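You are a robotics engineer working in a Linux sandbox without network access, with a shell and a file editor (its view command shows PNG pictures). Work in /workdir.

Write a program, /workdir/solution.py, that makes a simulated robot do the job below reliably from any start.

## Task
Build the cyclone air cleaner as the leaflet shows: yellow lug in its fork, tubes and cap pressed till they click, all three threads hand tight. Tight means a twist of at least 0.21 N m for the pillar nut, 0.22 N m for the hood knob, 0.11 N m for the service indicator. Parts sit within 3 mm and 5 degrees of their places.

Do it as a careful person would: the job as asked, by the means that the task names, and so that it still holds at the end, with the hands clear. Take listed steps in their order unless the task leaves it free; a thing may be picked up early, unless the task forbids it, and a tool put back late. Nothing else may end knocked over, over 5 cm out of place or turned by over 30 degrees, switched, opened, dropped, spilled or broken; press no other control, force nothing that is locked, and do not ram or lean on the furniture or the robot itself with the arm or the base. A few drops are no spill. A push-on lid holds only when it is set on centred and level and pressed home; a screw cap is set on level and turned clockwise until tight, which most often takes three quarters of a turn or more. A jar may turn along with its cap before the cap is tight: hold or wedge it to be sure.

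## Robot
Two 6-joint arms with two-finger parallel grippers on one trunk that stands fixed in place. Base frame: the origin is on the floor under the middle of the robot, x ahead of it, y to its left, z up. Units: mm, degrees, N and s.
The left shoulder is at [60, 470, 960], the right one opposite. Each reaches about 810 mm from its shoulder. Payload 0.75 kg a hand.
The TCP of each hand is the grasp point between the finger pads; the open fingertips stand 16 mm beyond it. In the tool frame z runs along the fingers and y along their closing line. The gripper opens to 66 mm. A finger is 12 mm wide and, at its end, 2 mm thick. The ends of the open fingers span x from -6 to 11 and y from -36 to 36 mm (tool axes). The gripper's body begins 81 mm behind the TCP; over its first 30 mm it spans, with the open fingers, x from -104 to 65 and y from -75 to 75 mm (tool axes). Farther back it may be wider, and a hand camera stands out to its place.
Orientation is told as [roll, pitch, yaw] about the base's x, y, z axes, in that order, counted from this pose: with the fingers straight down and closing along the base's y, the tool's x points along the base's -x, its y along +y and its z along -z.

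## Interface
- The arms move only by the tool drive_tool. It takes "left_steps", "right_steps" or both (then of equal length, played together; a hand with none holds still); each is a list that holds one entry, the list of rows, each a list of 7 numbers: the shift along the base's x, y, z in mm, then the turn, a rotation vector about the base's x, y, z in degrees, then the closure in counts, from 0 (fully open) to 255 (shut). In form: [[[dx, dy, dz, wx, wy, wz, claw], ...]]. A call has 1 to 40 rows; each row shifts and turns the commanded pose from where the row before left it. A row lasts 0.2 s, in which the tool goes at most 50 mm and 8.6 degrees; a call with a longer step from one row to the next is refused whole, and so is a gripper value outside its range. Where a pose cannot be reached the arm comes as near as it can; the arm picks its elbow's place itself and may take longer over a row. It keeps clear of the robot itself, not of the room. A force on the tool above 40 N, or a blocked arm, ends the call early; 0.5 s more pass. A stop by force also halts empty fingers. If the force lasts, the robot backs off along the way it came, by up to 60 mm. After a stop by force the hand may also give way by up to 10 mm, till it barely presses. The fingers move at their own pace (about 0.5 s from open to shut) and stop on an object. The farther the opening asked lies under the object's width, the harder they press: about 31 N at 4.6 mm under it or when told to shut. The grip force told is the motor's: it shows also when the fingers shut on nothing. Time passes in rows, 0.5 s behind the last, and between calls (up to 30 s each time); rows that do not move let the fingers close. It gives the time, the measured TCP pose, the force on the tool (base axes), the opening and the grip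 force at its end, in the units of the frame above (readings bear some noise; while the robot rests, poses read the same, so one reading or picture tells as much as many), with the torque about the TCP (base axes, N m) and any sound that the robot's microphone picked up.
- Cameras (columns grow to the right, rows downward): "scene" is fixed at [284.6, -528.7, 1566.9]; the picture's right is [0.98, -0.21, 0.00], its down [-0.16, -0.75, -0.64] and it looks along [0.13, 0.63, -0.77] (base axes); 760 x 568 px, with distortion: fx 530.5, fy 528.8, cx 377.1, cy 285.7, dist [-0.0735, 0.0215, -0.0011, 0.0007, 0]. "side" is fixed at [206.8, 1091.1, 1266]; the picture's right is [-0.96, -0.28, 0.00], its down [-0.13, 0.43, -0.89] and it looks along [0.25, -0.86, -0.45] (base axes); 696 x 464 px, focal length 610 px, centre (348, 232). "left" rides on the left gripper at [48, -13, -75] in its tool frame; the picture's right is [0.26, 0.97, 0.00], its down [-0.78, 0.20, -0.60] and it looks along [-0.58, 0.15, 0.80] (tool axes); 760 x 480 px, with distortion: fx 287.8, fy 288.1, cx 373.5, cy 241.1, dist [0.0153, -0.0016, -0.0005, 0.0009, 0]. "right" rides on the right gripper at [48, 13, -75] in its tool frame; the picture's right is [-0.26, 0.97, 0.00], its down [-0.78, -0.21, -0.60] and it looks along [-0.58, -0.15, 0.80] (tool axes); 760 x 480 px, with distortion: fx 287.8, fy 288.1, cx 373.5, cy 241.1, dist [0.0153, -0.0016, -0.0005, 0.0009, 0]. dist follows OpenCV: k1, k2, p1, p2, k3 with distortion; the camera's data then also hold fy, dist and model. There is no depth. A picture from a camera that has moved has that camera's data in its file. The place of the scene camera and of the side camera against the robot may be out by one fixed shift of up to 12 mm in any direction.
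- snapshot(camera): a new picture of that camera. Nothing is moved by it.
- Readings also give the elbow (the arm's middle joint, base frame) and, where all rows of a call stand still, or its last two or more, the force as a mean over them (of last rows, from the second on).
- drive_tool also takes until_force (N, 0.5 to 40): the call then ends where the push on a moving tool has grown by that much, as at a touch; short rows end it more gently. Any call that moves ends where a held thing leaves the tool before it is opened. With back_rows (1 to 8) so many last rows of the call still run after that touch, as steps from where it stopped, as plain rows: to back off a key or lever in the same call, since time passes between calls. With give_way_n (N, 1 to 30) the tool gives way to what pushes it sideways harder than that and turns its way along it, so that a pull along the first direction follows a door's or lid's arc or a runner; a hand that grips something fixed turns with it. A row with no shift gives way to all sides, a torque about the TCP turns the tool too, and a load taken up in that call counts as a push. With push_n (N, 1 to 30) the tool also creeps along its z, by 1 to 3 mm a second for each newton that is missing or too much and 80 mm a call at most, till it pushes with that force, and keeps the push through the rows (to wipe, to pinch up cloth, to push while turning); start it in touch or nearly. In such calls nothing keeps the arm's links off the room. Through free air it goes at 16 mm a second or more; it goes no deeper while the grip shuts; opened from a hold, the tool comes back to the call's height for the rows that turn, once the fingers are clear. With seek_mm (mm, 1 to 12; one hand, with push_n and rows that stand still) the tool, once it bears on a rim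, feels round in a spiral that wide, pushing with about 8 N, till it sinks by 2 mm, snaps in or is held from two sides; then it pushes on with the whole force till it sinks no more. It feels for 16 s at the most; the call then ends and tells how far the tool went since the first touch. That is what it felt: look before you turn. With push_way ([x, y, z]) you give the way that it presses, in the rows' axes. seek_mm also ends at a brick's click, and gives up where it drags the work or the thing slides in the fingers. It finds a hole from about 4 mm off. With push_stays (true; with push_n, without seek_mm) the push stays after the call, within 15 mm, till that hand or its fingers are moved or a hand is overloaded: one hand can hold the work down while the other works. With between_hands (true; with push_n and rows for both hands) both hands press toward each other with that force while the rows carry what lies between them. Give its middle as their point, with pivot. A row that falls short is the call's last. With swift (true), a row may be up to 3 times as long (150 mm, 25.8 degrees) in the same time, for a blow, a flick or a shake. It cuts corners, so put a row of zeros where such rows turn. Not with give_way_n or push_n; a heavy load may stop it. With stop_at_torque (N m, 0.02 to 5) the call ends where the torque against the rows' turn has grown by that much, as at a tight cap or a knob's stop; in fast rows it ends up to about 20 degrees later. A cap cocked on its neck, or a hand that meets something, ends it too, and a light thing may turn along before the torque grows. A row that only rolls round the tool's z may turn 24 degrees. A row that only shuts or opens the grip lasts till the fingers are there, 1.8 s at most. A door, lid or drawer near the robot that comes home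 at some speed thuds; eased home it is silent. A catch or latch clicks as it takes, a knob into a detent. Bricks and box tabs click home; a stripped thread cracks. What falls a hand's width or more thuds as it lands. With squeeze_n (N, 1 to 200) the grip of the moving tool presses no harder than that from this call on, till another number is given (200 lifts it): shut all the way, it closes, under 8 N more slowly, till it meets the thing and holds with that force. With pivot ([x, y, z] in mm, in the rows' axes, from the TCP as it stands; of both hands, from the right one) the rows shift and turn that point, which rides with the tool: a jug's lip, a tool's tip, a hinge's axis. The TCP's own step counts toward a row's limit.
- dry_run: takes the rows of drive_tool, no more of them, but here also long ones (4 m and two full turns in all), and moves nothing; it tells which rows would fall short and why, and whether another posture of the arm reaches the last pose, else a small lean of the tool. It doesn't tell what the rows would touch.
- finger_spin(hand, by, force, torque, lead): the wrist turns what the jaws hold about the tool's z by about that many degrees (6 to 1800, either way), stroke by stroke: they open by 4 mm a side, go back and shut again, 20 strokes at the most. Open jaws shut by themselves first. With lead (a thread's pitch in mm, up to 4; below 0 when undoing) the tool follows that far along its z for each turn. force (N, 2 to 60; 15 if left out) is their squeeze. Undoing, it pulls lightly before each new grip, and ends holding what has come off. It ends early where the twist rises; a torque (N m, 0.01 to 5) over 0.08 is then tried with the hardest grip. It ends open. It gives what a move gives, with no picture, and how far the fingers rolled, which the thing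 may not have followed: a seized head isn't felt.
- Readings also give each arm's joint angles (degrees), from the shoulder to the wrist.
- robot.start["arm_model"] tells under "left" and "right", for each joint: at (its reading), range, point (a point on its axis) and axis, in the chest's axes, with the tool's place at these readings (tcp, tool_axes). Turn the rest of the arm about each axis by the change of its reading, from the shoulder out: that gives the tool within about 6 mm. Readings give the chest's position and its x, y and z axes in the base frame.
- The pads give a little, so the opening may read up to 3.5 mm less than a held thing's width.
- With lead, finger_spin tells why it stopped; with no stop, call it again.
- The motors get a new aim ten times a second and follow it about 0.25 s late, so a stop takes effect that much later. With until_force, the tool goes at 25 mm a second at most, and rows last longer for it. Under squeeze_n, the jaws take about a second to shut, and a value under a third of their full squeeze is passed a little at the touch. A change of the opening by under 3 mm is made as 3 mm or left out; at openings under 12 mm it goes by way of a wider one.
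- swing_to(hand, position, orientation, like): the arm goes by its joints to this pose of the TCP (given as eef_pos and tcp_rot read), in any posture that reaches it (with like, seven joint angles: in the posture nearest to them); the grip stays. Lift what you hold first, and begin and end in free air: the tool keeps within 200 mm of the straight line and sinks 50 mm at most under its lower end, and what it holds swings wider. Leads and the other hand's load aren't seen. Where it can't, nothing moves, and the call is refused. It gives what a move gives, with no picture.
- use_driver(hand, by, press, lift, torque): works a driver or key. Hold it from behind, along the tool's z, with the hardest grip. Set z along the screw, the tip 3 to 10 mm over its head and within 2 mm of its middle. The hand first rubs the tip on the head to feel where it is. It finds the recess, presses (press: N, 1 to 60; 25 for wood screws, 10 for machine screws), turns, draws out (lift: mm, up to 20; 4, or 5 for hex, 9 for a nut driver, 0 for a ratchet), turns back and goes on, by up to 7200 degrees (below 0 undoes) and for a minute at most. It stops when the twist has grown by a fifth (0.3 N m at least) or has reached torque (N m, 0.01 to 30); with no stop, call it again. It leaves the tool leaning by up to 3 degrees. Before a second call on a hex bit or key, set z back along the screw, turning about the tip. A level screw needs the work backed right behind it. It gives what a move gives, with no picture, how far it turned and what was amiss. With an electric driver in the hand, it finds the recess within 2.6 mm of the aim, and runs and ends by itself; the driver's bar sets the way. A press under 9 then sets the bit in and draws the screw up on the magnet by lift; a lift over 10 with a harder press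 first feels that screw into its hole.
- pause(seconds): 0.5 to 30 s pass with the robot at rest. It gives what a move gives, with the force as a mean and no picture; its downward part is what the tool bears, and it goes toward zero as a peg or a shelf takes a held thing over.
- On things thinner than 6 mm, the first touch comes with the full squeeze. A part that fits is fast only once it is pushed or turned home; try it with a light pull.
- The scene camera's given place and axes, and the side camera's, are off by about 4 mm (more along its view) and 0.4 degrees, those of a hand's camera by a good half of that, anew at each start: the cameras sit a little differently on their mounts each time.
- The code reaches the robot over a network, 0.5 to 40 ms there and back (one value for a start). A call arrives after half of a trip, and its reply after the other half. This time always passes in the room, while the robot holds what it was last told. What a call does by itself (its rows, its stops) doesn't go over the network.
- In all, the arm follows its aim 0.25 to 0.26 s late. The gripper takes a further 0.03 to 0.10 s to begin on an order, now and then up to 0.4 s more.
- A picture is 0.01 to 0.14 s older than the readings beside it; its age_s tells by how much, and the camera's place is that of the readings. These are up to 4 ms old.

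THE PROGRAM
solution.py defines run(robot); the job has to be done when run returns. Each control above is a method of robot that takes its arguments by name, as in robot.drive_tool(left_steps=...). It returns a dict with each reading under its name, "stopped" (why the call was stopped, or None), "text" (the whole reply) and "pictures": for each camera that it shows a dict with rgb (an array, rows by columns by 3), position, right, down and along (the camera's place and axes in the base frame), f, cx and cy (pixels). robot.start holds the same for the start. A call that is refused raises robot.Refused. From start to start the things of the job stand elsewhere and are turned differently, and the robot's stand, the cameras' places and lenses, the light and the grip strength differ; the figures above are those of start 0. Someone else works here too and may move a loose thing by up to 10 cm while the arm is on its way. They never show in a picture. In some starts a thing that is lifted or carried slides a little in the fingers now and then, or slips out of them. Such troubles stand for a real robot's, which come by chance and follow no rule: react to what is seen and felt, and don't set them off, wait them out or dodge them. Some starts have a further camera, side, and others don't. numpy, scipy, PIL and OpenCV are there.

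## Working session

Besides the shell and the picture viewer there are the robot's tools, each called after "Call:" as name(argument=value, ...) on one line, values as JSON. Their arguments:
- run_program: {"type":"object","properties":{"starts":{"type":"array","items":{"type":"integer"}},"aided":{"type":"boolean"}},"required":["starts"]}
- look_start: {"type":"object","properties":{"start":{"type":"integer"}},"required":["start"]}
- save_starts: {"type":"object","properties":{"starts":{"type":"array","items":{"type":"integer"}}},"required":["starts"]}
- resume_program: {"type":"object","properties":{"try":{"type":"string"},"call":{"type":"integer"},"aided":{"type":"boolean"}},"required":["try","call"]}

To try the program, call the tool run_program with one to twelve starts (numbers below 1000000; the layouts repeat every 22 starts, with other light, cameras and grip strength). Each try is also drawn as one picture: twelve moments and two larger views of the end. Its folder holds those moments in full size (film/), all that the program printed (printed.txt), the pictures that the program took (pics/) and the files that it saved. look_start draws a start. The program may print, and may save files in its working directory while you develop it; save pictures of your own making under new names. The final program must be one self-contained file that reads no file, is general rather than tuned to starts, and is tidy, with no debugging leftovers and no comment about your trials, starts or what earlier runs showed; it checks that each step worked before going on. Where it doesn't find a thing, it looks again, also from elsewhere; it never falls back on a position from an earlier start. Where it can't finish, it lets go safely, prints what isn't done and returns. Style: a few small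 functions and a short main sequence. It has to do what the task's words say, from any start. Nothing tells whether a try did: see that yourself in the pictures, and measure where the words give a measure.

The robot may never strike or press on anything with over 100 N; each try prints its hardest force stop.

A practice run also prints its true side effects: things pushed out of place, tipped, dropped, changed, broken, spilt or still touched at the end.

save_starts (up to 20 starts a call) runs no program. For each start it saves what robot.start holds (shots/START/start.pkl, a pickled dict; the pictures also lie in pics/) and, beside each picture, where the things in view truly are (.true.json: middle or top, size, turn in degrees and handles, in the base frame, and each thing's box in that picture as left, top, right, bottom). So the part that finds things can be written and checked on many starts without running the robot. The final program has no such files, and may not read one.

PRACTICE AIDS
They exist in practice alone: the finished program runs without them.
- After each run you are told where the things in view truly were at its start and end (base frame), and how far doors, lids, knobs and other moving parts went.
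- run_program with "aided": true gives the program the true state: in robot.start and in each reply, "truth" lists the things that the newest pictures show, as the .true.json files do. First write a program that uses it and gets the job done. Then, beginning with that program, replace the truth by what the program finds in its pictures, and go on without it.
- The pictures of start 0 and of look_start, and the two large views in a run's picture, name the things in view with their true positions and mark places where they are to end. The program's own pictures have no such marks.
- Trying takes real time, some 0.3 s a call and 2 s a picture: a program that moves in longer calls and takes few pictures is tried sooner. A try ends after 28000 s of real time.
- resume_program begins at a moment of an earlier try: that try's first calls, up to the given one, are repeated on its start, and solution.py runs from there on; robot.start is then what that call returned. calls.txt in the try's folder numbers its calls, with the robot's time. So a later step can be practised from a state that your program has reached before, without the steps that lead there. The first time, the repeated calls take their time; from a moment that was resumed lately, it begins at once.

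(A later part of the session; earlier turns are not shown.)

```bash
cd /workdir/dev; cat src/70_plan.py; cat src/77_fetch.py
```

```text
# ---------------------------------------------------------------- choosing grips and places

PALM = grid((-104, 65), (-75, 75), [-81], [1])
SKEWS = (0, -12, 12, -24, 24, -36, 36, -48, 48)
LEANS = (0, 10, 20, 30, 38, 45, 52, 60, 75, 90, 105, 120, 135)


@dataclass
class Hold:
    """How a kind of part is gripped: the pads' height for a grip along and across its axis, its width there, and
    how far the hand may lean off the axis while the part is upright."""
    along: float
    across: float
    width: float
    lean: float
    weight: float = 0
    squeeze: float = 200


HOLDS = {"cap": Hold(7.5, 8, 48.6, 45), "indicator": Hold(30, 28, 26, 135), "safety element": Hold(46, 38, 52, 135, 0.04),
         "main element": Hold(74, 77, 34, 52, 0.15), "washer": Hold(0, 0, 30, 38, squeeze=10),
         "nut": Hold(18, 12, 30, 135, 0.1), "head": Hold(72, 72, 26, 52, 0.15), "tube": Hold(34, 32, 27, 135),
         "hood": Hold(27, 28, 36, 52, 0.08), "knob": Hold(11, 11, 36, 135)}


@dataclass(order=True)
class Move:
    """A way to carry a part: the arm, the tool's pose in the part's frame, the part's pose at the end, and the angle
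    by which the closing fingers have to turn the part."""
    cost: float = np.inf
    part: Part = field(default=None, compare=False)
    arm: Arm = field(default=None, compare=False)
    grip: np.ndarray = field(default=None, compare=False)
    goal: np.ndarray = field(default=None, compare=False)
    skew: float = 0


def pinch(kind, lean):
    """The tool's pose in a part's frame that pinches it across its axis, leaning off the axis by an angle."""
    tips = 0.5 + 5 * (abs(np.sin(np.radians(lean))) + abs(np.cos(np.radians(lean))))
    height = HOLDS[kind].along if abs(lean) < 25 else HOLDS[kind].across
    deeper = 3 * ramp(abs(90 - abs(lean)), 45, 25)
    return shift(0, 0, max(height, tips)) @ turn("y", lean) @ DOWN @ shift(deeper * UP - PAD)


def grips(part, most):
    """The grips that lean off the part's axis by so much at most; beyond 90 degrees, also those from end to end."""
    found = [pinch(part.kind, lean) for lean in sorted({*LEANS, *np.negative(LEANS)}, key=abs) if abs(lean) <= most]
    if most > 90 and part.height < 50:
        found += [shift(0, 0, part.height / 2) @ turn("x", side) @ shift(-PAD) for side in (-90, 90)]
    return found


def grip_width(part, grip):
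    return part.height if abs(grip[2, 1]) > 0.7 else HOLDS[part.kind].width


def opening(part, grip, skew=0):
    return min(66, grip_width(part, grip) + 11 + 0.6 * abs(skew))


def skewed(part, grip, skew):
    """The part's pose after it has been turned on the bench about the spot that the pads grip."""
    spot = apply(part.pose @ grip, PAD)[0]
    return shift(spot) @ turn("z", skew) @ shift(-spot) @ part.pose


def pose_cost(bench, arm, poses, gap=None, *ignored, margin=0):
    """How awkward tool poses are; with a gap given, also how cramped they and the way into them are."""
    cost = (tilt(-poses) / 60) ** 2 + (poses[..., 2, 1] / 0.2) ** 2
    cost[(cost > 8) | ((poses[..., 2, :] @ PALM.T).min(-1) < bench.level + 2)] = np.inf
    if np.isfinite(cost).any():
        cost[cost < 9] += strain(arm, poses[cost < 9])[1]
    if gap is not None and np.isfinite(cost).any():
        room = bench.hand_rooms(arm, poses[np.isfinite(cost)], gap, *ignored, limit=12).min(0) - margin
        cost[np.isfinite(cost)] += np.where(room > -3.5, 5 * np.exp(-room.clip(-4) / 3), np.inf)
    if gap is not None and np.isfinite(cost).any():
        approach = apply(poses[np.isfinite(cost)], hand_points(0)[1] - 50 * UP)
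        cost[np.isfinite(cost)] += 12 * ramp(bench.room(approach, *ignored, limit=10).min(-1), 10, 0)
    return cost


def hands(bench, part):
    return list(itertools.product(bench.arms, grips(part, HOLDS[part.kind].lean if part.pose[2, 2] > 0.5 else 135)))


def taking_costs(bench, part, *ignored, skews=SKEWS):
    """What it costs to take a part, for each arm and grip, each skew and each turn about the part's axis."""
    skews = skews if abs(part.pose[2, 2]) < 0.5 and part.height < 50 else [0]

    def costs(arm, grip, skew):
        poses = skewed(part, grip, skew) @ SPINS @ grip
        missed = sum(4 * ramp(norm((poses - miss) * [1, 1, 1, 0.02], axis=(1, 2)), 0.9, 0) for miss in part.misses)
        odd = abs(skew) / 3 + 3 * abs(grip[2, 1])
        return pose_cost(bench, arm, poses, opening(part, grip, skew), part, *ignored) + missed + odd

    return np.array([[costs(arm, grip, skew) for skew in skews] for arm, grip in hands(bench, part)])


def fitting_costs(bench, part, step):
    """What it costs to set a part in, for each arm and grip and each turn; on a thread, the wrist needs room to turn."""
    costs = np.full((len(hands(bench, part)), len(SPINS)), np.inf)
    for k, grip in enumerate(grips(part, step.lean)):
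        poses = step.seat(bench) @ SPINS @ grip
        q, arriving = strain(bench.left, shift(step.above * UP) @ poses)
        wound = 0 if step.lean else 9 * ramp(q[:, 5], 80, 30)
        margin = 4 if part.kind == "tube" else 0
        costs[k] = pose_cost(bench, bench.left, poses, opening(part, grip), part, margin=margin) + arriving / 2 + wound
    return costs


def fitting_move(bench, part, step):
    """The best way for the left arm to carry a part straight to its seat; only the head has to arrive in one turn."""
    costs = taking_costs(bench, part, skews=[0])[:, 0, :, None] + fitting_costs(bench, part, step)[:, None]
    if part.kind == "head":
        costs[:, ~np.eye(len(SPINS), dtype=bool)] = np.inf
    hand, i, j = np.unravel_index(costs.argmin(), costs.shape)
    arm, grip = hands(bench, part)[hand]
    return Move(costs.min(), part, arm, SPINS[i] @ grip, step.seat(bench) @ SPINS[j] @ inv(SPINS[i]))


def free_spots(bench, part, radius):
    """Well-spread spots on the bench or the rack where a part can be set down, and what speaks against each."""
    rack, spots = bench.part("rack"), grid(range(220, 760, 12), range(-420, 760, 12), [bench.level])
    inset = ((apply(inv(rack.pose), spots)[:, None, :2] - bench.area) * [[1], [-1]]).min((1, 2))
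    deck = apply(rack.pose, grid([0], [54] if radius > 40 else (6, 32, 58, 84, 110), [18]))
    inside = inset > 25 + radius / 2
    spots, brink = np.vstack([spots[inside], deck]), np.r_[ramp(inset[inside], 90, 30), np.zeros(len(deck))]
    column, on_rack = spots[:, None] + np.outer((2, 15, 40), UP), spots[:, 2] > bench.level + 9
    room = np.where(on_rack, *(bench.room(column, part, ground, limit=150).min(1) for ground in (rack, None))) - radius
    for ghost in bench.reserved:
        room = np.minimum(room, ghost.distance(spots * [1, 1, 0] + (bench.level + 2) * UP) - radius)
    tower = norm((spots - bench.part("canister").middle)[:, :2], axis=1) - radius
    cost, chosen = 0.5 * on_rack + 1.5 * brink + 2 * ramp(room, 45, 8) + 1.5 * ramp(tower, 180, 100), []
    for k in np.argsort(cost + abs(spots[:, 1]) / 150):
        if room[k] > 8 and (norm(spots[chosen] - spots[k], axis=1) > 24 + abs(spots[k, 1]) / 6).all():
            chosen.append(k)
    return spots[chosen], cost[chosen]


def resting_places(bench, part):
    """Poses in which a part can wait, standing or lying, and the toll for a stop in each."""
    places, tolls = [], []
    if part.kind != "indicator":
        spots, cost = free_spots(bench, part, part.radius)
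        places, tolls = [shift(spots)], [cost + 2 * (part.kind == "tube")]
    if part.kind in ("tube", "nut", "indicator", "knob") or part.kind == "cap" and part.pose[2, 2] < 0.5:
        lean, height = next(way for way in RESTING[part.kind] if way[0] % 180)
        spots, cost = free_spots(bench, part, min(part.size, 46))
        lying = SPINS[::2] @ placed(part.kind, (0, 0, height), 0, lean).pose
        places.append((shift(spots)[:, None] @ lying).reshape(-1, 4, 4))
        tolls.append(np.repeat(cost, len(lying)))
    return np.concatenate(places), np.concatenate(tolls) + 3


def hop_costs(first, costs, tolls, extra=0):
    """The least cost between one end of a part's journey and each resting place, with up to two stops between them."""
    least = (costs + first).min(1) + extra
    for _ in range(2):
        least = np.minimum(least, (costs + (costs + (least + tolls)[:, None]).min(0)).min(1))
    return least


def parking_move(bench, part, for_long=False):
    """The first move of the cheapest journey to a part's seat on which it is set down and taken anew at least once.

    Resting places are only checked for room once they turn out to lie on that journey.
    """
    step = next(step for step in bench.steps[len(bench.fitted):] if step.kind == part.kind)
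    options, (places, tolls) = hands(bench, part), resting_places(bench, part)
    taking, last = taking_costs(bench, part), fitting_costs(bench, part, step).min(1)
    if last.min() > 9:
        last[:len(grips(part, step.lean))] = 5
    turns = np.stack([pose_cost(bench, arm, places[:, None] @ (SPINS @ grip)) for arm, grip in options], 1)
    first, endwise = taking.min((1, 2)), [1.5 * abs(grip[2, 1]) for _, grip in options]
    unchecked = np.ones(len(places), bool)
    lingering = 9 * for_long * ramp(norm(places[:, :3, 3] - bench.relay, axis=1) - part.size, 170, 80)
    while len(places):
        costs = turns.min(2) + endwise
        onward = tolls + hop_costs(last, costs, tolls)
        through = hop_costs(first, costs, tolls, lingering) + onward
        batch = [k for k in np.argsort(through) if unchecked[k] and through[k] < through.min() + 0.5][:12]
        if not batch:
            costs += first + (onward + lingering)[:, None]
            place, hand = np.unravel_index(costs.argmin(), costs.shape)
            (arm, grip), (skew, i) = options[hand], divmod(taking[hand].argmin(), len(SPINS))
            goal = places[place] @ SPINS[turns[place, hand].argmin()] @ inv(SPINS[i])
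            return Move(costs.min(), part, arm, SPINS[i] @ grip, goal, SKEWS[skew])
        for hand, (arm, grip) in enumerate(options):
            turns[batch, hand] = pose_cost(bench, arm, places[batch, None] @ (SPINS @ grip), opening(part, grip), part)
        unchecked[batch] = False
    return Move()


def put_aside(bench, arm):
    """Set the held part down on a free spot, or else where it was taken."""
    part, grip = arm.held, inv(arm.grasp)
    goals, costs = resting_places(bench, part)
    goals = (goals[:, None] @ SPINS[::3]).reshape(-1, 4, 4)
    costs = pose_cost(bench, arm, goals @ grip, opening(part, grip), part) + np.repeat(costs, len(SPINS[::3]))
    set_down(bench, arm, goals[costs.argmin()] if np.isfinite(costs).any() else arm.taken_at @ arm.grasp)


def lies_on(upper, lower):
    return upper.middle[2] > lower.middle[2] + 4 and np.isfinite(cast([lower], upper.rims, -UP)[0]).mean() > 0.15


def obstacles(bench, part, move):
    """The parts that lie on this one, that keep the hand from it, or that leave no room to hand it over."""
    near = [other for other in bench.loose() if other is not part]
    near.sort(key=lambda other: other.distance(part.middle))
    yield from (other for other in near if lies_on(other, part))
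    cost = taking_costs(bench, part).min()
    if cost > 12:
        yield from (other for other in near[:3] if taking_costs(bench, part, other).min() + 7 < cost)
    if move.cost > cost + 20:
        yield from sorted((other for other in near if other.distance(bench.relay) < 40 + part.radius),
                          key=lambda other: other.distance(bench.relay))


def make_way(bench, part, move=None, waiting=()):
    """Move a part to a handier place, or first what stands in the way of that; tells whether there was such a move."""
    move = move or parking_move(bench, part, for_long=True)
    for obstacle in obstacles(bench, part, move) if len(waiting) < 2 else ():
        for clearing in ("hood", "cap") if obstacle not in waiting else ():
            with bench.keeping_clear([Part(clearing, shift(*part.middle[:2], bench.level))]):
                if make_way(bench, obstacle, waiting=(*waiting, part)):
                    return True
    if np.isfinite(move.cost):
        park(bench, move)
    return np.isfinite(move.cost)


def fetch(bench, step):
    """Get a part for this step into the left hand, gripped so that it can be fitted; returns the move."""
    for attempt in range(10):
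        parts = [part for part in bench.loose() if part.kind == step.kind]
        parts.sort(key=lambda part: norm(part.middle - shoulder(bench.left.side)))
        move = min(Move() if any(lies_on(other, part) for other in bench.loose()) else fitting_move(bench, part, step)
                   for part in parts[:3])
        note('FETCH', tell(move.part or parts[0]), 'cost %.1f' % move.cost, 'lean %.0f' % tilt(move.grip @ DOWN) if move.arm else '')  # DEV
        if move.cost > 8 + attempt and not move.cost < (detour := parking_move(bench, parts[0])).cost + attempt:
            if not make_way(bench, parts[0], detour):
                bench.search(parts[0])
        elif take(bench, move):
            return move
    raise Trouble(f"the {step.kind} can't be picked up")


def gather(bench):
    """Move the parts that the cleaner, once it has grown tall, would keep the hands from."""
    tower = [Part(step.kind, step.seat(bench)) for step in STEPS]
    for part in 5 * [part for part in bench.loose() if part.kind in ("tube", "hood", "knob")]:
        bench.parts += tower
        cost = taking_costs(bench, part).min()
        cut_off = cost > 5 and cost > taking_costs(bench, part, *tower).min() + 5
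        bench.parts = bench.others(*tower)
        if cut_off:
            make_way(bench, part)


# ---------------------------------------------------------------- drawing the canister within reach

def misplacement(bench, poses):
    """By how much the canister's stud, port or outlet is too far off for the left hand to work on from straight above,
    or too near to where that hand has to lean to reach a part behind it."""
    spots = (apply(poses, [(0, 0, 0), (-112.5, 0, 0), (110.5, 0, 0)]) - shoulder(-1))[..., :2]
    excess = norm(spots, axis=-1) - [500, 560, 580]
    for part in bench.loose():
        way = (part.middle - shoulder(-1))[:2]
        if norm(way) > 650 and part.middle[1] > 20 and part.height < 50:
            excess = np.maximum(excess, [175, 130, 130] - norm(spots - way + 70 * unit(way), axis=-1))
    return excess.max(-1).clip(0)


def in_the_way(bench, path):
    """The things that the canister's plate would run into on its way through these poses."""
    swept = apply(path[1:], grid(np.linspace(-140, 140, 24), np.linspace(-75, 75, 14), [8])).reshape(-1, 3)
    return [part for part in bench.others(bench.part("canister")) if part.distance(swept).min() < 6]


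def best_pull(bench):
    """The cheapest way to slide the canister by its rim: the tool's first and last pose, and the canister's poses."""
    canister, best = bench.part("canister"), (np.inf,)
    for heading in range(60, 240, 10):
        way = turn("z", heading)[:3, 0]
        path = shift(np.outer(range(0, 260, 10), way)) @ canister.pose
        path = path[:misplacement(bench, path[1:]).argmin() + 2]
        cost = len(path) / 6 + misplacement(bench, path[-1]) / 3
        cost += sum(99 if part.kind == "rack" else part.size / 25 for part in in_the_way(bench, path))
        for spin, sway in itertools.product((-90, 90), (0, 10, 20)):
            grip = (shift(canister.pose[:3, 3] + 68 * way + 72 * UP) @ turn("z", heading) @ turn("y", sway)
                    @ turn("z", spin) @ DOWN @ shift(-PAD))
            ends = path[[0, -1]] @ inv(canister.pose) @ grip
            total = cost + sway / 5 + strain(bench.left, ends)[1].sum()
            if total < best[0] and canister.distance(apply(grip, hand_points(26)[0])).min() > 6:
                best = total, ends, path
    if len(best) == 1:
        raise Trouble("the canister is out of reach")
    note('PULL cost %.1f' % best[0], best[2][-1, :2, 3] - canister.pose[:2, 3], 'sway %.0f' % tilt(best[1][0] @ DOWN), [p.kind for p in in_the_way(bench, best[2])])  # DEV
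    return best[1:]


def pull(bench, start, end):
    """Pinch the canister's rim, slide it, and look where it has got to."""
    arm, canister = bench.left, bench.part("canister")
    bench.travel(arm, arm.backed_off(start, 55))
    planned = canister.middle
    if not bench.follow(canister, [arm.look()], 0.3):
        return bench.search(canister)
    start = shift(canister.middle - planned) @ start
    arm.grip(26)
    arm.settle(start @ shift(0, 0, -25), 2)
    arm.settle(start, 2, 10)
    arm.grip(0)
    arm.glide(end, 5)
    canister.pose = shift((arm.pose - start)[:3, 3] * [1, 1, 0]) @ canister.pose
    arm.swing(arm.q)
    draw_back(arm, 26)
    if not bench.follow(canister, bench.look_at(canister, 2, 260, arm), 0.35):
        bench.search(canister)


def pull_closer(bench):
    """Clear the way, and slide the canister to where the left hand can work on it."""
    canister = bench.part("canister")
    for _ in range(4):
        if misplacement(bench, canister.pose) < 15:
            break
        ends, path = best_pull(bench)
        with bench.keeping_clear([Part("canister", pose) for pose in path[::-3]]):
            for _ in range(12):
                if not any(make_way(bench, part) for part in in_the_way(bench, path) if part.kind in HOLDS):
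                    break
        pull(bench, *ends)
```

```bash
cd /workdir/dev; export OMP_NUM_THREADS=1 OPENBLAS_NUM_THREADS=1; cat src/60_bench.py; cat pics.py off.py; python pics.py 057_122 list 825 850
```

```text
# ---------------------------------------------------------------- the bench: what is where, and how to get around it

CORNERS = (210, -560), (900, 880)
# Survey poses: a point, and the tool's lean, roll and sway there.
SURVEY = {
    "left": [(320, 680, 950, 15, -135, -15), (430, 180, 1090, 15, -135, 25), (300, 540, 1070, 0, -95, 15),
             (470, 470, 1050, -20, -70, 5), (230, 600, 1130, -10, -10, -25), (270, 210, 1070, -10, 25, 10),
             (470, 410, 1020, 30, 90, -25), (560, 280, 1040, 10, 100, -20), (250, 310, 1070, 25, 125, -5),
             (530, 590, 1110, 30, 140, 15)],
    "right": [(460, -410, 1110, -10, 135, 20), (520, -120, 980, 25, 140, -10), (360, -400, 1000, 15, 110, -10),
              (460, -370, 960, 20, 50, 20), (450, -330, 1110, -5, 40, -20), (240, -360, 1130, 0, -10, 5),
              (440, -160, 1070, 10, -65, 25), (270, -210, 1080, 30, -55, -10), (450, -370, 1020, 25, -135, 25),
              (430, -10, 940, 30, -135, -5)]}


@cache
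def hand_points(gap):
    """Points on the fingers, and points on the gripper's body and wrist, in the tool frame."""
    fingers = []
    for z in (16, 10, 3, -6, -18, -32, -48, -64):
        low, high, inner, outer = (np.interp(-z, -FINGER[:, 0], column) for column in FINGER[:, 1:].T)
        across = np.array([inner, outer]) + gap / 2
        fingers.append(grid(np.linspace(low, high, 3), np.r_[across, -across], [z]))
    body = [grid(np.linspace(-104, 65, 8), np.linspace(-75, 75, 7), [-81]),
            grid(np.linspace(-112, 65, 5), (-75, 0, 75), (-115, -150)), grid((-35, 35), (-35, 35), (-190, -230))]
    return np.vstack(fingers), np.vstack(body)


def strain(arm, poses):
    """Joint angles for tool poses, and how awkward each posture is: infinitely so where it is out of reach."""
    q, possible = inverse(arm.side, poses)
    cost = (2 * ramp(q[..., 2], 60, 25) ** 2 + (q[..., 3] / 80) ** 2 + 0.3 * (q[..., 5] / 120) ** 2
            + ramp(q[..., 4], 40, 14) + ramp(q[..., 4], 100, 116)
            + 4 * ramp(q[..., 1], 60, 69) + 2 * ramp(q[..., 2], 130, 150) + 2 * ramp(abs(q[..., 5]), 145, 164))
    return q, np.where(possible, cost, np.inf)


class Bench:
    """Both arms and all that they have seen."""

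    def __init__(self, robot):
        self.arms = self.left, self.right = Arm(robot, "left"), Arm(robot, "right")
        self.parts, self.fitted, self.reserved, self.steps = [], [], [], STEPS

    def go_home(self, arm):
        self.travel(arm, forward(arm.side, arm.home))

    def tour(self):
        """Pictures of the whole bench from both hands; poses too near to a known part are left out."""
        views = []
        for arm in self.arms:
            for *point, lean, roll, sway in SURVEY[arm.name]:
                pose = outward(arm.side, point, lean, roll, sway)
                with suppress(Trouble):
                    if not self.parts or self.hand_rooms(arm, pose, arm.gap).min() > 25:
                        self.travel(arm, pose)
                        views.append(arm.look())
        return views

    def survey(self):
        """Calibrate the arms and find all parts; those that are not clearly seen count as lost."""
        views = self.tour()
        pairs, corners = matches(views), CORNERS
        self.level = calibrate(self.arms, views, pairs)
        self.chart = Chart(views, self.level, *corners)
        for kind in SHAPES:
            if kind == "cap":
                self.level = sharpen(self.arms, views, pairs, self.parts, self.level)
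                self.chart = Chart(views, self.level, *corners)
            count = 6 if kind == "tube" else 1
            unseen = [placed(kind, (480, 0, self.level - 200)) for _ in range(count)]
            self.parts += (self.chart.find(kind, self.parts, count) + unseen)[:count]
        self.map_out()
        self.find_lug(views)
        for part in self.parts:
            part.quality *= part.quality > 0.3

    def map_out(self):
        """Note the stretch of bench that the parts stand on, in the rack's axes, and how high the things behind may be."""
        rims = np.vstack([part.rims for part in self.parts if part.quality > 0.38])
        self.area = np.quantile(apply(inv(self.part("rack").pose), rims)[:, :2], (0, 1), axis=0) + [(0, 0), (0, 70)]
        behind = self.chart.cells[..., 0] > rims[:, 0].min() + 110
        depth = CELL * cv2.distanceTransform(self.chart.clutter(self.parts) * behind, cv2.DIST_L2, 3)
        self.skyline = np.where(depth > 0, np.minimum(6 + 2.2 * depth, 290), 0) * np.maximum.accumulate(self.chart.bench, 0)

    def find_lug(self, views):
        """The head looks much the same every sixth of a turn: take the turn that has yellow where the lug should be."""
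        head = self.part("head")
        votes = lug_votes(head, views, self.others(head))
        note('lug', votes)  # DEV
        if np.diff(np.sort(votes))[-1] < 0.8:
            with suppress(Trouble):
                votes += lug_votes(head, self.look_at(head, 4, 230), self.others(head))
        head.pose = head.pose @ turn("z", 60 * votes.argmax())

    def part(self, kind):
        return next((part for part in self.parts if part.kind == kind), None)

    def others(self, *parts):
        return [part for part in self.parts if part not in parts]

    @property
    def relay(self):
        """The spot on the rack that both hands reach."""
        return apply(self.part("rack").pose, (0, 70, 18))[0]

    @property
    def assembly(self):
        return [self.part("canister"), *self.fitted]

    def touches_assembly(self, part):
        return any(member.kind != part.kind and member.distance(part.rims).min() < 12 for member in self.assembly)

    def loose(self):
        return [part for part in self.others(*self.fitted) if part.kind in HOLDS]

    @contextmanager
    def keeping_clear(self, shapes):
        """Meanwhile nothing is set down where these shapes are."""
        before, self.reserved = self.reserved, self.reserved + shapes
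        try:
            yield
        finally:
            self.reserved = before

    def move_assembly(self, part, pose):
        change = moved(part.pose, between(part.pose, pose) * [1, 1, 0, 0, 0, part.kind != "hood"]) @ inv(part.pose)
        for member in self.assembly:
            member.pose = change @ member.pose

    def follow(self, part, views, quality):
        """Where a part of the assembly is seen well enough, move the whole assembly to where that part is seen."""
        spread = (20, 20, 0.3, 0.01, 0.01, 10 if part.kind in ("canister", "head") else 0.01)
        seen = fit(part, views, self.others(part), spread)
        note('  follow', part.kind, 'q %.2f' % seen.quality, between(part.pose, seen.pose)[[0, 1, 5]])  # DEV
        if seen.quality > quality:
            self.move_assembly(part, seen.pose)
        return seen.quality > quality

    def room(self, points, *ignored, limit=50):
        """How far points are from the parts, the clutter and the robot's stand, up to a limit."""
        flat = points.reshape(-1, 3)
        skyline = self.chart.at(self.skyline, flat)
        room = np.where(skyline > 0, (flat[:, 2] - self.level - skyline) / 2, limit).clip(max=limit)
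        room = np.minimum(room, np.maximum(flat[:, 0] - 205, flat[:, 2] - 840))
        low, high = flat.min(0), flat.max(0)
        for part in self.others(*ignored):
            middle = part.middle
            if norm(middle - middle.clip(low, high)) < part.size + limit:
                near = np.flatnonzero(np.square(flat - middle) @ np.ones(3) < np.square(part.size + room.clip(0)))
                room[near] = np.minimum(room[near], part.distance(flat[near]))
        return room.reshape(points.shape[:-1])

    def hand_rooms(self, arm, poses, gap, *ignored, limit=30):
        """The room that the fingers, the hand and the forearm each have in these poses; fingertips may touch the bench."""
        fingers, body = (apply(poses, points) for points in hand_points(round(gap)))
        wrist = apply(poses, [(0, 0, -HAND)])
        forearm = wrist + unit(shoulder(arm.side) + 100 * UP - wrist) * np.arange(40, 200, 30)[:, None]
        rooms = [self.room(points, *ignored, limit=limit + margin).min(-1) - margin
                 for points, margin in ((fingers, 0), (body, 8), (forearm, 40))]
        return np.array([*rooms, 8 * (fingers[..., 2].min(-1) - self.level + 1), body[..., 2].min(-1) - self.level - 4])

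    def rooms(self, arm, poses):
        """The room that the arm has in these poses, and the room of what it holds."""
        rooms = self.hand_rooms(arm, poses, arm.gap, arm.held)
        if arm.held:
            load = apply(poses @ arm.grasp, Part(arm.held.kind, np.eye(4)).rims[::3])
            rooms = np.vstack([rooms, self.room(load, arm.held).min(-1), load[..., 2].min(-1) - self.level])
        return rooms

    def inland(self, points):
        """How far points are from the bench's edge."""
        return self.chart.at(CELL * cv2.distanceTransform(self.chart.bench, cv2.DIST_L2, 5), points)

    def route(self, arm, goal):
        """The joint angles to swing through to these, by way of higher poses where something is in the way."""
        ends, routes = (arm.q, goal), []
        for rises in sorted(itertools.product((0, 50, 110, 180, 260), repeat=2), key=sum):
            stops = [ends[0], *(arm.raised(q, rise) for q, rise in zip(ends, rises) if rise), ends[1]]
            poses = forward(arm.side, np.vstack([arm.sweeps(a, b) for a, b in itertools.pairwise(stops)]))
            rooms = self.rooms(arm, poses)
            away = norm(poses[:, None, :3, 3] - poses[[0, -1], :3, 3], axis=-1)
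            wanted = np.minimum(rooms[:, None, [0, -1]] - 4 + 0.15 * away, 28).min(-1)
            routes.append((((rooms - wanted) / (8 + wanted.clip(0))).min(), stops))
            if routes[-1][0] > -0.1:
                break
        spare, stops = max(routes, key=lambda route: route[0])
        if spare < -0.9:
            raise Trouble("there is no free way for the arm")
        return stops[1:]

    def travel(self, arm, pose):
        """Swing to a pose, choosing the way anew after a bump; the other arm goes home first."""
        other, goal = self.right if arm is self.left else self.left, inverse(arm.side, pose)[0]
        if abs(other.q - other.home).max() > 10 and not np.allclose(pose, forward(arm.side, arm.home)):
            self.go_home(other)
        for _ in range(4):
            if all(arm.swing(q) for q in (self.route(arm, goal) if self.parts else [goal])):
                return
        raise Trouble(f"the {arm.name} arm is held up")

    def viewpoints(self, arm, part, distance):
        """Tool poses that show a part above the fingers from this far, their costs and their sight lines."""
        turns = grid((-20, 0, 20, 40, 55), range(-150, 151, 30), (-25, 0, 25))
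        focus = apply(arm.mount, distance * unit(np.array([0, -0.38, 1])))[0]
        poses = outward(arm.side, part.middle, *turns.T) @ shift(-focus)
        q, cost = strain(arm, poses)
        q, poses, cost = q[cost < 9], poses[cost < 9], cost[cost < 9]
        eyes = (poses @ arm.mount)[:, :3, 3]
        sight = unit(part.middle - eyes)
        top = part.middle + UP * abs(part.pose[2, 2]) * part.height / 2
        hidden = cast(self.others(part), eyes, unit(top - eyes))[0] < norm(top - eyes, axis=1) - 5
        cost += 4 * hidden + 3 * (1 + sight[:, 2]) + abs(q - arm.q).max(1) / 200
        return poses, np.where(self.hand_rooms(arm, poses, arm.gap).min(0) > 18, cost, np.inf), sight

    def look_at(self, part, count, distance, arm=None):
        """Pictures of a part from several sides, by default with the nearer arm."""
        arm = arm or min(self.arms, key=lambda arm: norm(part.middle - shoulder(arm.side)))
        options = [self.viewpoints(arm, part, distance + more) for more in (0, 60, 140)]
        poses, cost, sight = map(np.concatenate, zip(*[(p, c + 1.5 * k, s) for k, (p, c, s) in enumerate(options)]))
        views = []
        for _ in range(count + 3):
            if len(views) < count and np.isfinite(cost).any():
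                best = cost.argmin()
                cost = cost + 5 * ramp(norm(sight - sight[best], axis=1), 0.8, 0)
                with suppress(Trouble):
                    self.travel(arm, poses[best])
                    views.append(arm.look())
        if not views:
            raise Trouble(f"the {part.kind} is out of the cameras' reach")
        return views

    def surface(self, place, *ignored):
        """The height of whatever is topmost at a place."""
        return self.level + max(400 - cast(self.others(*ignored), [(*place, self.level + 400)], -UP)[0][0], 0)

    def spot(self, part, views, corners):
        """The best fit of a part: within these corners of the bench, on top of the assembly, or askew where it was left."""
        chart, others = Chart(views, self.level, *corners, self.chart), self.others(part)
        found = chart.find(part.kind, others)
        for board in BOARDS:
            if part.kind == "tube" and not any(seen.quality > 0.38 for seen in found):
                found += chart.choose(tubes_on(self.part(board), views, others), others)
        stud = self.part("canister").middle[:2]
        deck = self.surface(stud + (30, 0), part)
        if deck > self.level + 30 and part.kind in HOLDS:
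            found += Chart(views, deck, stud - 150, stud + 150, self.chart).find(part.kind, others)
            found = [seen for seen in found if seen.middle[2] < deck or norm(seen.middle[:2] - stud) < 80]
        left = fit(part, best_views(views, part, others), others, (10, 10, 10, 15, 15, 15))
        left.quality -= 0.03
        found = [seen for seen in found if seen.quality > 0.3 or not self.touches_assembly(seen)]
        return max([*found, left if left.quality > 0.37 else Part(part.kind, part.pose)], key=lambda seen: seen.quality)

    def search_assembly(self, part):
        """Find the assembly anew by one of its large parts, which is tried from places all around."""
        views, steps = self.look_at(part, 3, 290, self.left), range(-100, 101, 20)

        def seen(pose):
            members = {member: Part(member.kind, pose @ inv(part.pose) @ member.pose) for member in self.assembly}
            return fit(members.pop(part), views, [*members.values()], (20, 20, 0.3, 0.01, 0.01, 3), reaches=(12, 7, 3, 1))

        best = max((seen(seen(pose).pose) for pose in shift(grid(steps, steps, [0])) @ part.pose), key=lambda at: at.quality)
        if best.quality < 0.18:
            raise Trouble(f"the {part.kind} is nowhere to be seen")
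        part.quality = best.quality
        self.move_assembly(part, best.pose)

    def search(self, part):
        """Find a part that is not where it was thought to be: nearby, or else anywhere on the bench."""
        if self.fitted and part in self.assembly:
            return self.search_assembly(part)
        place, reach = part.middle[:2], 125 + part.size
        views = self.look_at(placed("washer", (*place, self.surface(place, part) + 15)), 4, 300)
        seen = self.spot(part, views, (place - reach, place + reach))
        note('SEARCH', tell(seen), true(part.kind, seen.middle))  # DEV
        if seen.quality < 0.34:
            views += self.tour()
            if part.kind in HOLDS:
                views += self.look_at(self.part("canister"), 5, 300, self.left)
            seen = self.spot(part, views, CORNERS)
            note('SEARCH ALL', tell(seen))  # DEV
        part.quality = 0
        if seen.quality < 0.18:
            raise Trouble(f"the {part.kind} is nowhere to be seen")
        part.pose, part.quality = seen.pose, seen.quality
        if part.kind == "head":
            self.find_lug(views)
"""pics.py run list | pics.py run n n n ... : sheet of the program's own pictures"""
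import glob,cv2,numpy as np,os,json,sys
d='/workdir/runs/'+sys.argv[1].replace('_','_start')
n=lambda f:int(os.path.basename(f).split('_')[0])
fs=sorted(glob.glob(d+'/pics/*.png'),key=n)
if sys.argv[2]=='list':
    for f in fs:
        if int(sys.argv[3])<=n(f)<=int(sys.argv[4]):
            j=f[:-4]+'.json';print(n(f),f.split('_')[-1][0],np.round(json.load(open(j)).get('position',0)).astype(int) if os.path.exists(j) else '',end='; ')
else:
    ims=[]
    for k in sys.argv[2:]:
        f=next(f for f in fs if n(f)>=int(k));im=cv2.resize(cv2.imread(f),(494,312),interpolation=cv2.INTER_AREA);cv2.putText(im,os.path.basename(f),(5,20),0,0.6,(0,255,255),2);ims.append(im)
    while len(ims)%3: ims.append(0*ims[0])
    cv2.imwrite('/workdir/v/a.png',np.vstack([np.hstack(ims[i:i+3]) for i in range(0,len(ims),3)]))
"""offline robot: swings are perfect"""
from rv import *
class OA(lib.Arm):
    quiet=False
    def __init__(s,n='left'):
        s.name=n;s.side=1 if n=='right' else -1;s.error=np.zeros(12);s.gain=np.ones(3);s.held=None;s.grasp=None;s.gap=66;s.load=0
        s.home=lib.inverse(s.side,lib.outward(s.side,(270,-520*s.side,1080)))[0];s.read=s.home
    def swing(s,q):
        if not s.quiet: print('swing',s.name,q,lib.forward(s.side,q)[:3,3])
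        s.read=q-s.offset
def bench(run,call):
    L=load(run);b=lib.Bench.__new__(lib.Bench);b.arms=b.left,b.right=OA(),OA();st=pickle.loads(L['states'][max(k for k in L['states'] if k<=call)])
    b.parts=[Part(p['kind'],p['pose'],p['quality']) for p in st['parts']];b.fitted=[b.parts[i] for i in st['fitted']];b.level=st['level'];b.reserved=[];b.steps=lib.STEPS
    for a,d in zip(b.arms,st['arms']): a.__dict__.update(d);a.held=None if d['held'] is None else b.parts[d['held']]
    b.chart=lib.Chart.__new__(lib.Chart);b.chart.__dict__.update(L['base']['chart']);b.skyline=L['base']['skyline'];b.area=L['base']['area'];return b
def cached(i):
    P,lev,ch,sky,E=pickle.load(open(f'/workdir/dev/cache/{i}.pkl','rb'));b=lib.Bench.__new__(lib.Bench);b.arms=b.left,b.right=OA('left'),OA('right')
    b.parts=[Part(*p) for p in P];b.fitted=[];b.reserved=[];b.steps=lib.STEPS;b.level=lev;b.chart=lib.Chart.__new__(lib.Chart);b.chart.__dict__.update(ch);b.skyline=sky
    for p in b.parts: lib.grounded(p,lev)
    b.chart.clutter=lambda k:np.uint8(sky>0);b.map_out()
    return b
837 l [ 457  228 1073]; 840 l [ 563  336 1041]; 845 l [394  82 902]; 
```

```bash
cd /workdir/dev; cat src/20_shapes.py; grep -n -A16 "FETCH tube \[326" ../runs/057_start144/trace.txt | cut -c1-150;  grep -n -A22 "FETCH tube \[326" ../runs/049_start56/trace.txt | cut -c1-150
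```

```text
# ---------------------------------------------------------------- shapes of the parts

GREEN, PALE, DARK, RED, YELLOW, BLUE, BEIGE, GREY, PLEATS, HOLE, BRASS = range(11)


def drum(colour, low, high, radius, top=None, bore=0, at=(0, 0), half=(999, 999)):
    """A solid on a part's z axis: a cylinder or cone, which may be bored through or cut to a box."""
    top = top or radius
    return (*at, (low + high) / 2, *half, (high - low) / 2, (radius + top) / 2, (top - radius) / (high - low), bore, colour)


def block(colour, low, high, half, at=(0, 0), corner=0):
    return drum(colour, low, high, norm(half) - corner, at=at, half=half)


def hole(height, radius, at, depth=8):
    return drum(HOLE, height - depth, height + 0.05, radius, at=at)


SPINS = turn("z", np.arange(0, 360, 10))
TUBE_HOLES = apply(turn("z", np.arange(0, 360, 60)), [[46, 0, 0]])[:, 0, :2]
SHAPES = {name: np.array(solids, float) for name, solids in {
    "rack": [block(PALE, 0, 18, (65, 140)), *(hole(18, 11.5, at) for at in grid((-30, 30), (6, 58, 110))),
             hole(18, 15.6, (32, -50)), hole(18, 5.5, (32, -108)),
             drum(PALE, 18, 26, 7.5, at=(-32, -50)), drum(PALE, 26, 35, 3.5, at=(-32, -50))],
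    "canister": [drum(DARK, 3, 84, 70, bore=65.5), drum(GREY, 3, 7.5, 65.5), drum(GREY, 7.5, 15, 18),
                 drum(GREY, 15, 108, 4), drum(BRASS, 3, 44.5, 11, bore=6, at=(-112.5, 0)),
                 drum(DARK, 3, 61, 21, at=(110.5, 0)), hole(61, 17, (110.5, 0)), block(GREY, 0, 3, (140, 75), corner=6),
                 *(block(YELLOW, 66, 87, (2.5, 4.5), (x, -76.5)) for x in (-10.5, 10.5))],
    "head": [drum(DARK, 0, 48, 70), drum(DARK, 48, 92, 13, bore=4.5), block(YELLOW, 1, 17, (6, 5), (0, -75)),
             *(hole(48, 11, at) for at in TUBE_HOLES)],
    "main element": [drum(BEIGE, 0, 6, 52), drum(PLEATS, 6, 60, 51), drum(BEIGE, 60, 66, 52),
                     drum(BEIGE, 66, 84, 17, bore=4.5)],
    "hood": [drum(RED, 0, 18, 82, 62), drum(RED, 18, 36, 18, bore=4.5)],
    "safety element": [drum(BLUE, 0, 5, 26), drum(GREY, 5, 53, 25.5), drum(BLUE, 53, 58, 26, bore=4.5)],
    "cap": [drum(BLUE, 0, 14.7, 24.3)],
    "nut": [drum(BRASS, 0, 18.5, 15, bore=4), drum(GREY, 18.5, 93, 3.5), drum(GREY, 93, 107, 3.9)],
    "indicator": [drum(BRASS, 0, 8.5, 4.5), drum(DARK, 8.5, 20.5, 13.5), drum(YELLOW, 20.5, 33.5, 12.7),
                  drum(RED, 33.5, 38.2, 12.7), drum(DARK, 38.2, 43.2, 13.5), drum(DARK, 43.2, 45.2, 13.5, 11.5),
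                  drum(RED, 45.2, 47.2, 5)],
    "washer": [drum(RED, 0, 5, 15, bore=4.7)],
    "knob": [drum(DARK, 0, 18.5, 18), drum(DARK, 18.5, 21.5, 18, 15)],
    "tube": [drum(PALE, 0, 1.3, 9.7, 11), drum(PALE, 1.3, 12, 11), drum(PALE, 12, 46, 13.5),
             hole(46, 10.3, (0, 0)), drum(HOLE, -0.05, 8, 8.2)],
}.items()}
# Radii and depths of circles on a part's hollow end: three that lie in the shade, then some that are lit.
PROBES = {"knob": [(2, 4, 6, 10, 11, 12), (0, 0, 0, 0, 0, 0)], "cap": [(21.3, 21.3, 21.3, 22.8, 17), (2, 4, 6, 0, 12.5)]}


def outside(solids, offsets):
    """How far points, given from each solid's middle, lie outside these solids."""
    half, (radius, slope, bore) = solids[:, 3:6], solids[:, 6:9].T
    beyond, r = abs(offsets) - half, np.hypot(offsets[..., 0], offsets[..., 1])
    wall = (r - radius - slope * offsets[..., 2]) / np.hypot(1, slope)
    return np.maximum.reduce([wall, np.where(bore > 0, bore - r, wall), *np.moveaxis(beyond, -1, 0)])


@dataclass(eq=False)
class Part:
    """A part, how well it was seen in its pose (zero if it is lost), and the tool poses that have failed to grip it."""
    kind: str
    pose: np.ndarray
    quality: float = 0.0
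    misses: tuple = ()

    @property
    def solids(self):
        return SHAPES[self.kind]

    @cached_property
    def height(self):
        return (self.solids[:, 2] + self.solids[:, 5]).max()

    @cached_property
    def radius(self):
        return (norm(self.solids[:, :2], axis=1) + self.solids[:, 6] + abs(self.solids[:, 7]) * self.solids[:, 5]).max()

    @cached_property
    def size(self):
        return np.hypot(self.radius, self.height / 2)

    @property
    def middle(self):
        return self.pose[:3, 3] + self.pose[:3, 2] * self.height / 2

    @property
    def rims(self):
        return self.outline(self.middle + 500)[0]

    @property
    def lowest(self):
        return self.rims[:, 2].min()

    def distance(self, points):
        local = (points - self.pose[:3, 3]) @ self.pose[:3, :3]
        gaps, void = outside(self.solids, local[..., None, :] - self.solids[:, :3]), self.solids[:, -1] == HOLE
        solid = gaps[..., ~void].min(-1)
        return np.maximum(solid, -gaps[..., void].min(-1)) if void.any() else solid

    def cast(self, eyes, rays):
        """How far each ray goes before it hits the part, and the colour there."""
        start = ((eyes - self.pose[:3, 3]) @ self.pose[:3, :3])[:, None] - self.solids[:, :3]
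        way = (rays @ self.pose[:3, :3])[:, None] + 1e-7
        half, (radius, slope, bore, colour) = self.solids[:, 3:6], self.solids[:, 6:].T
        hits = [((-np.sign(way) * half - start) / way).max(-1)]
        for r, growth, sign in ((radius + slope * start[..., 2], slope * way[..., 2], -1), (bore, 0, 1)):
            a = (way[..., :2] ** 2).sum(-1) - growth ** 2
            b = (way * start)[..., :2].sum(-1) - r * growth
            c = (start[..., :2] ** 2).sum(-1) - r ** 2
            hits.append((sign * np.sqrt(np.maximum(b * b - a * c, 0)) - b) / a)
        hits = np.array(hits)
        hits = np.where((outside(self.solids, start + hits[..., None] * way) < 0.01) & (hits > 0), hits, np.inf).min(0)
        return hits.min(1), colour[hits.argmin(1)]

    def outline(self, eye):
        """Points on the rims and flanks of the part as seen from the eye, and the outline's direction at each."""
        points, tangents = [], []
        eye = apply(inv(self.pose), eye)[0]
        pitch = 2 + self.size / 20
        for x, y, z, hx, hy, hz, radius, slope, bore, _ in self.solids:
            for r, dz in {(radius - slope * hz, -hz), (radius + slope * hz, hz), (bore, -hz), (bore, hz)}:
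                if r > 0:
                    angle = np.linspace(0.1, 0.1 + 2 * np.pi, int(6 * r / pitch) + 9)
                    rim = np.c_[np.clip(r * np.cos(angle), -hx, hx), np.clip(r * np.sin(angle), -hy, hy), 0 * angle]
                    points.append(rim[1:] + [x, y, z + dz])
                    tangents.append(np.roll(rim[1:], -1, 0) - rim[:-1])
            sine = (radius + slope * (eye[2] - z)) / np.hypot(eye[0] - x, eye[1] - y)
            if abs(sine) < 1 and radius < hx and hz > 1.2:
                for angle in np.arctan2(eye[1] - y, eye[0] - x) + np.arccos(sine) * np.array([-1, 1]):
                    out = np.array([np.cos(angle), np.sin(angle), 0])
                    along = np.linspace(-hz, hz, int(2 * hz / pitch) + 3)[1:-1, None]
                    points.append([x, y, z] + radius * out + along * (UP + slope * out))
                    tangents.append(0 * along + UP + slope * out)
        return apply(self.pose, np.vstack(points)), np.vstack(tangents) @ self.pose[:3, :3].T


def cast(parts, eyes, rays):
    """Distance to the first part on each ray and its colour; the bench's colour where there is none."""
    eyes, rays = np.broadcast_arrays(eyes, rays)
    depth, colour = np.full(len(rays), np.inf), np.full(len(rays), GREEN)
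    for part in parts:
        k = np.flatnonzero(norm(np.cross(part.middle - eyes, rays), axis=1) < part.size)
        if len(k):
            far, shade = part.cast(eyes[k], rays[k])
            colour[k] = np.where(far < depth[k], shade, colour[k])
            depth[k] = np.minimum(far, depth[k])
    return depth, colour
988:FETCH tube [326.5 -93.5 752. ] tilt 90.1 yaw -150.2 q 0.36 cost 14.9 lean 52
989-   #884 1113s swing l p [ 509.5  241.1 1041.6] F [-4.  3. -2.] Mz -0.04 gap 65.9  
990-   #885 1115s swing l p [345.1 -56.  811.4] F [ 1. -0.  1.] Mz -0.03 gap 65.9  
991-   #887 view 100
992-  flips 0.50 0.28 0.27
993-  hover q 0.50 [ 0.8 -1.2  0.4] TRUE tube [325.0, -93.0, 753.0] yaw -38.0 tilt 90
994-   #888 1118s drive l 1 [0. 0. 0.] p [344.1 -56.6 811.4] F [ 0. -0.  1.] Mz -0.04 gap 37.8  
995-   #889 1119s drive l 3 [ -8.9 -13.1 -25.3] p [334.2 -65.9 782.8] F [-3.  3.  2.] Mz -0.09 gap 37.8  
996-   #890 1120s drive l 3 [ -7.1 -14.5 -20.4] p [336.3 -78.1 772.3] F [-5. 14. 12.] Mz 0.03 gap 37.1  
997-   #891 1121s drive l 3 [-2.2  1.5 -3.3] p [336.4 -79.  772.3] F [-2.  8. 11.] Mz 0.03 gap 37.1  
998-   #892 1122s drive l 3 [-1.8  0.6 -1.2] p [336.3 -78.9 772.2] F [-4. 10. 14.] Mz 0.18 gap 37.4  
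999-   #893 1123s drive l 3 [-0.3 -0.9 -0.7] p [336.5 -79.2 772.2] F [-3. 12. 14.] Mz 0.07 gap 37.1  
1000-   #894 1124s drive l 3 [-1.8  0.6 -1.3] p [336.4 -79.1 772.2] F [-4. 11. 17.] Mz 0.17 gap 37.4  
1001-   #895 1125s drive l 1 [0. 0. 0.] p [322.4 -82.6 758.9] F [-0.  2.  5.] Mz 0.01 gap 0.0 {'squeeze_n': 200} 
1002-  gap 0.0 grasp off [ 1.3  5.9 -5.2 -0.2 -0.2 -0.4]
1003-   #896 1126s drive l 1 [0. 0. 0.] p [321.1 -81.7 761.4] F [-3.  6.  9.] Mz 0.26 gap 35.9  
1004-   #897 1128s drive l 4 [16.8 27.8 59.3] p [336.5 -52.4 799.1] F [ 2. -4. -2.] Mz 0.08 gap 37.8  
899:FETCH tube [326.4 -93.3 752.4] tilt 90.0 yaw 53.4 q 0.43 cost 14.4 lean 52
900-   #805 983s swing l p [ 505.4  247.6 1047.5] F [-4.  3. -3.] Mz -0.06 gap 66.0  
901-   #806 986s swing l p [344.4 -56.3 812. ] F [0. 0. 1.] Mz -0.05 gap 66.0  
902-   #808 view 87
903-  flips 0.50 0.27 0.27
904-  hover q 0.50 [ 1.1 -0.4  0.5] TRUE tube [325.0, -93.0, 753.0] yaw -38.0 tilt 90
905-   #809 988s drive l 1 [0. 0. 0.] p [343.6 -57.  811.9] F [ 0. -0.  1.] Mz -0.07 gap 38.1  
906-   #810 989s drive l 3 [ -8.3 -12.9 -24. ] p [334.1 -64.9 783.8] F [-4.  3.  2.] Mz -0.06 gap 38.1  
907-   #811 990s drive l 3 [ -7.4 -15.1 -20. ] p [332.9 -79.1 772.4] F [-4. 10. 10.] Mz -0.01 gap 37.4  
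908-   #812 991s drive l 3 [-3.4  4.8 -7.4] p [333.2 -79.6 772.2] F [-2.  8. 15.] Mz 0.07 gap 37.1  
909-   #813 992s drive l 3 [-0.9  0.  -1.3] p [333.1 -79.6 772.2] F [-4. 11. 16.] Mz 0.14 gap 37.1  
910-   #814 994s drive l 3 [-0.9  0.  -1.3] p [333.5 -80.  772.4] F [-6. 14. 20.] Mz 0.26 gap 36.9  
911-   #815 995s drive l 3 [-1.4 -0.6 -0.9] p [333.2 -79.9 772.3] F [-4. 14. 19.] Mz 0.23 gap 37.1  
912-   #816 996s drive l 3 [-0.7 -1.2  1.9] p [333.2 -79.8 772.4] F [-4. 10. 16.] Mz 0.18 gap 37.2  
913-   #817 997s drive l 3 [-1.4  0.8 -3.8] p [333.2 -80.  772.3] F [-2. 11. 19.] Mz 0.12 gap 37.1  
914-   #818 998s drive l 3 [ 0.8 -3.2  4.6] p [333.5 -80.1 772.5] F [-5. 16. 18.] Mz 0.24 gap 36.7  
915-   #819 999s drive l 3 [-2.5  3.8 -7.2] p [333.2 -80.1 772.3] F [-4. 13. 20.] Mz 0.08 gap 37.2  
916-   #820 1000s drive l 3 [-1.1 -1.6  2.2] p [333.3 -80.1 772.4] F [-4. 14. 19.] Mz 0.2 gap 37.2  
917-   #821 1001s drive l 1 [0. 0. 0.] p [329.1 -81.6 766.8] F [-1.  6. 13.] Mz 0.04 gap 24.0 {'squeeze_n': 200} 
918-  gap 24.0 grasp off [ 2.3 -1.3  2.8  0.5  0.4  0.4]
919-   #822 1003s drive l 6 [13.9 -0.1 80.1] p [328.3 -78.7 811.7] F [ 1. -2. -2.] Mz 0.05 gap 24.0  
920-   #823 1006s swing l p [450.9 222.  982.5] F [ 3. -3. -0.] Mz -0.07 gap 24.0  
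921-   #824 1007s swing l p [451.1 222.6 944.4] F [-0. -0.  1.] Mz 0.08 gap 24.0  
```

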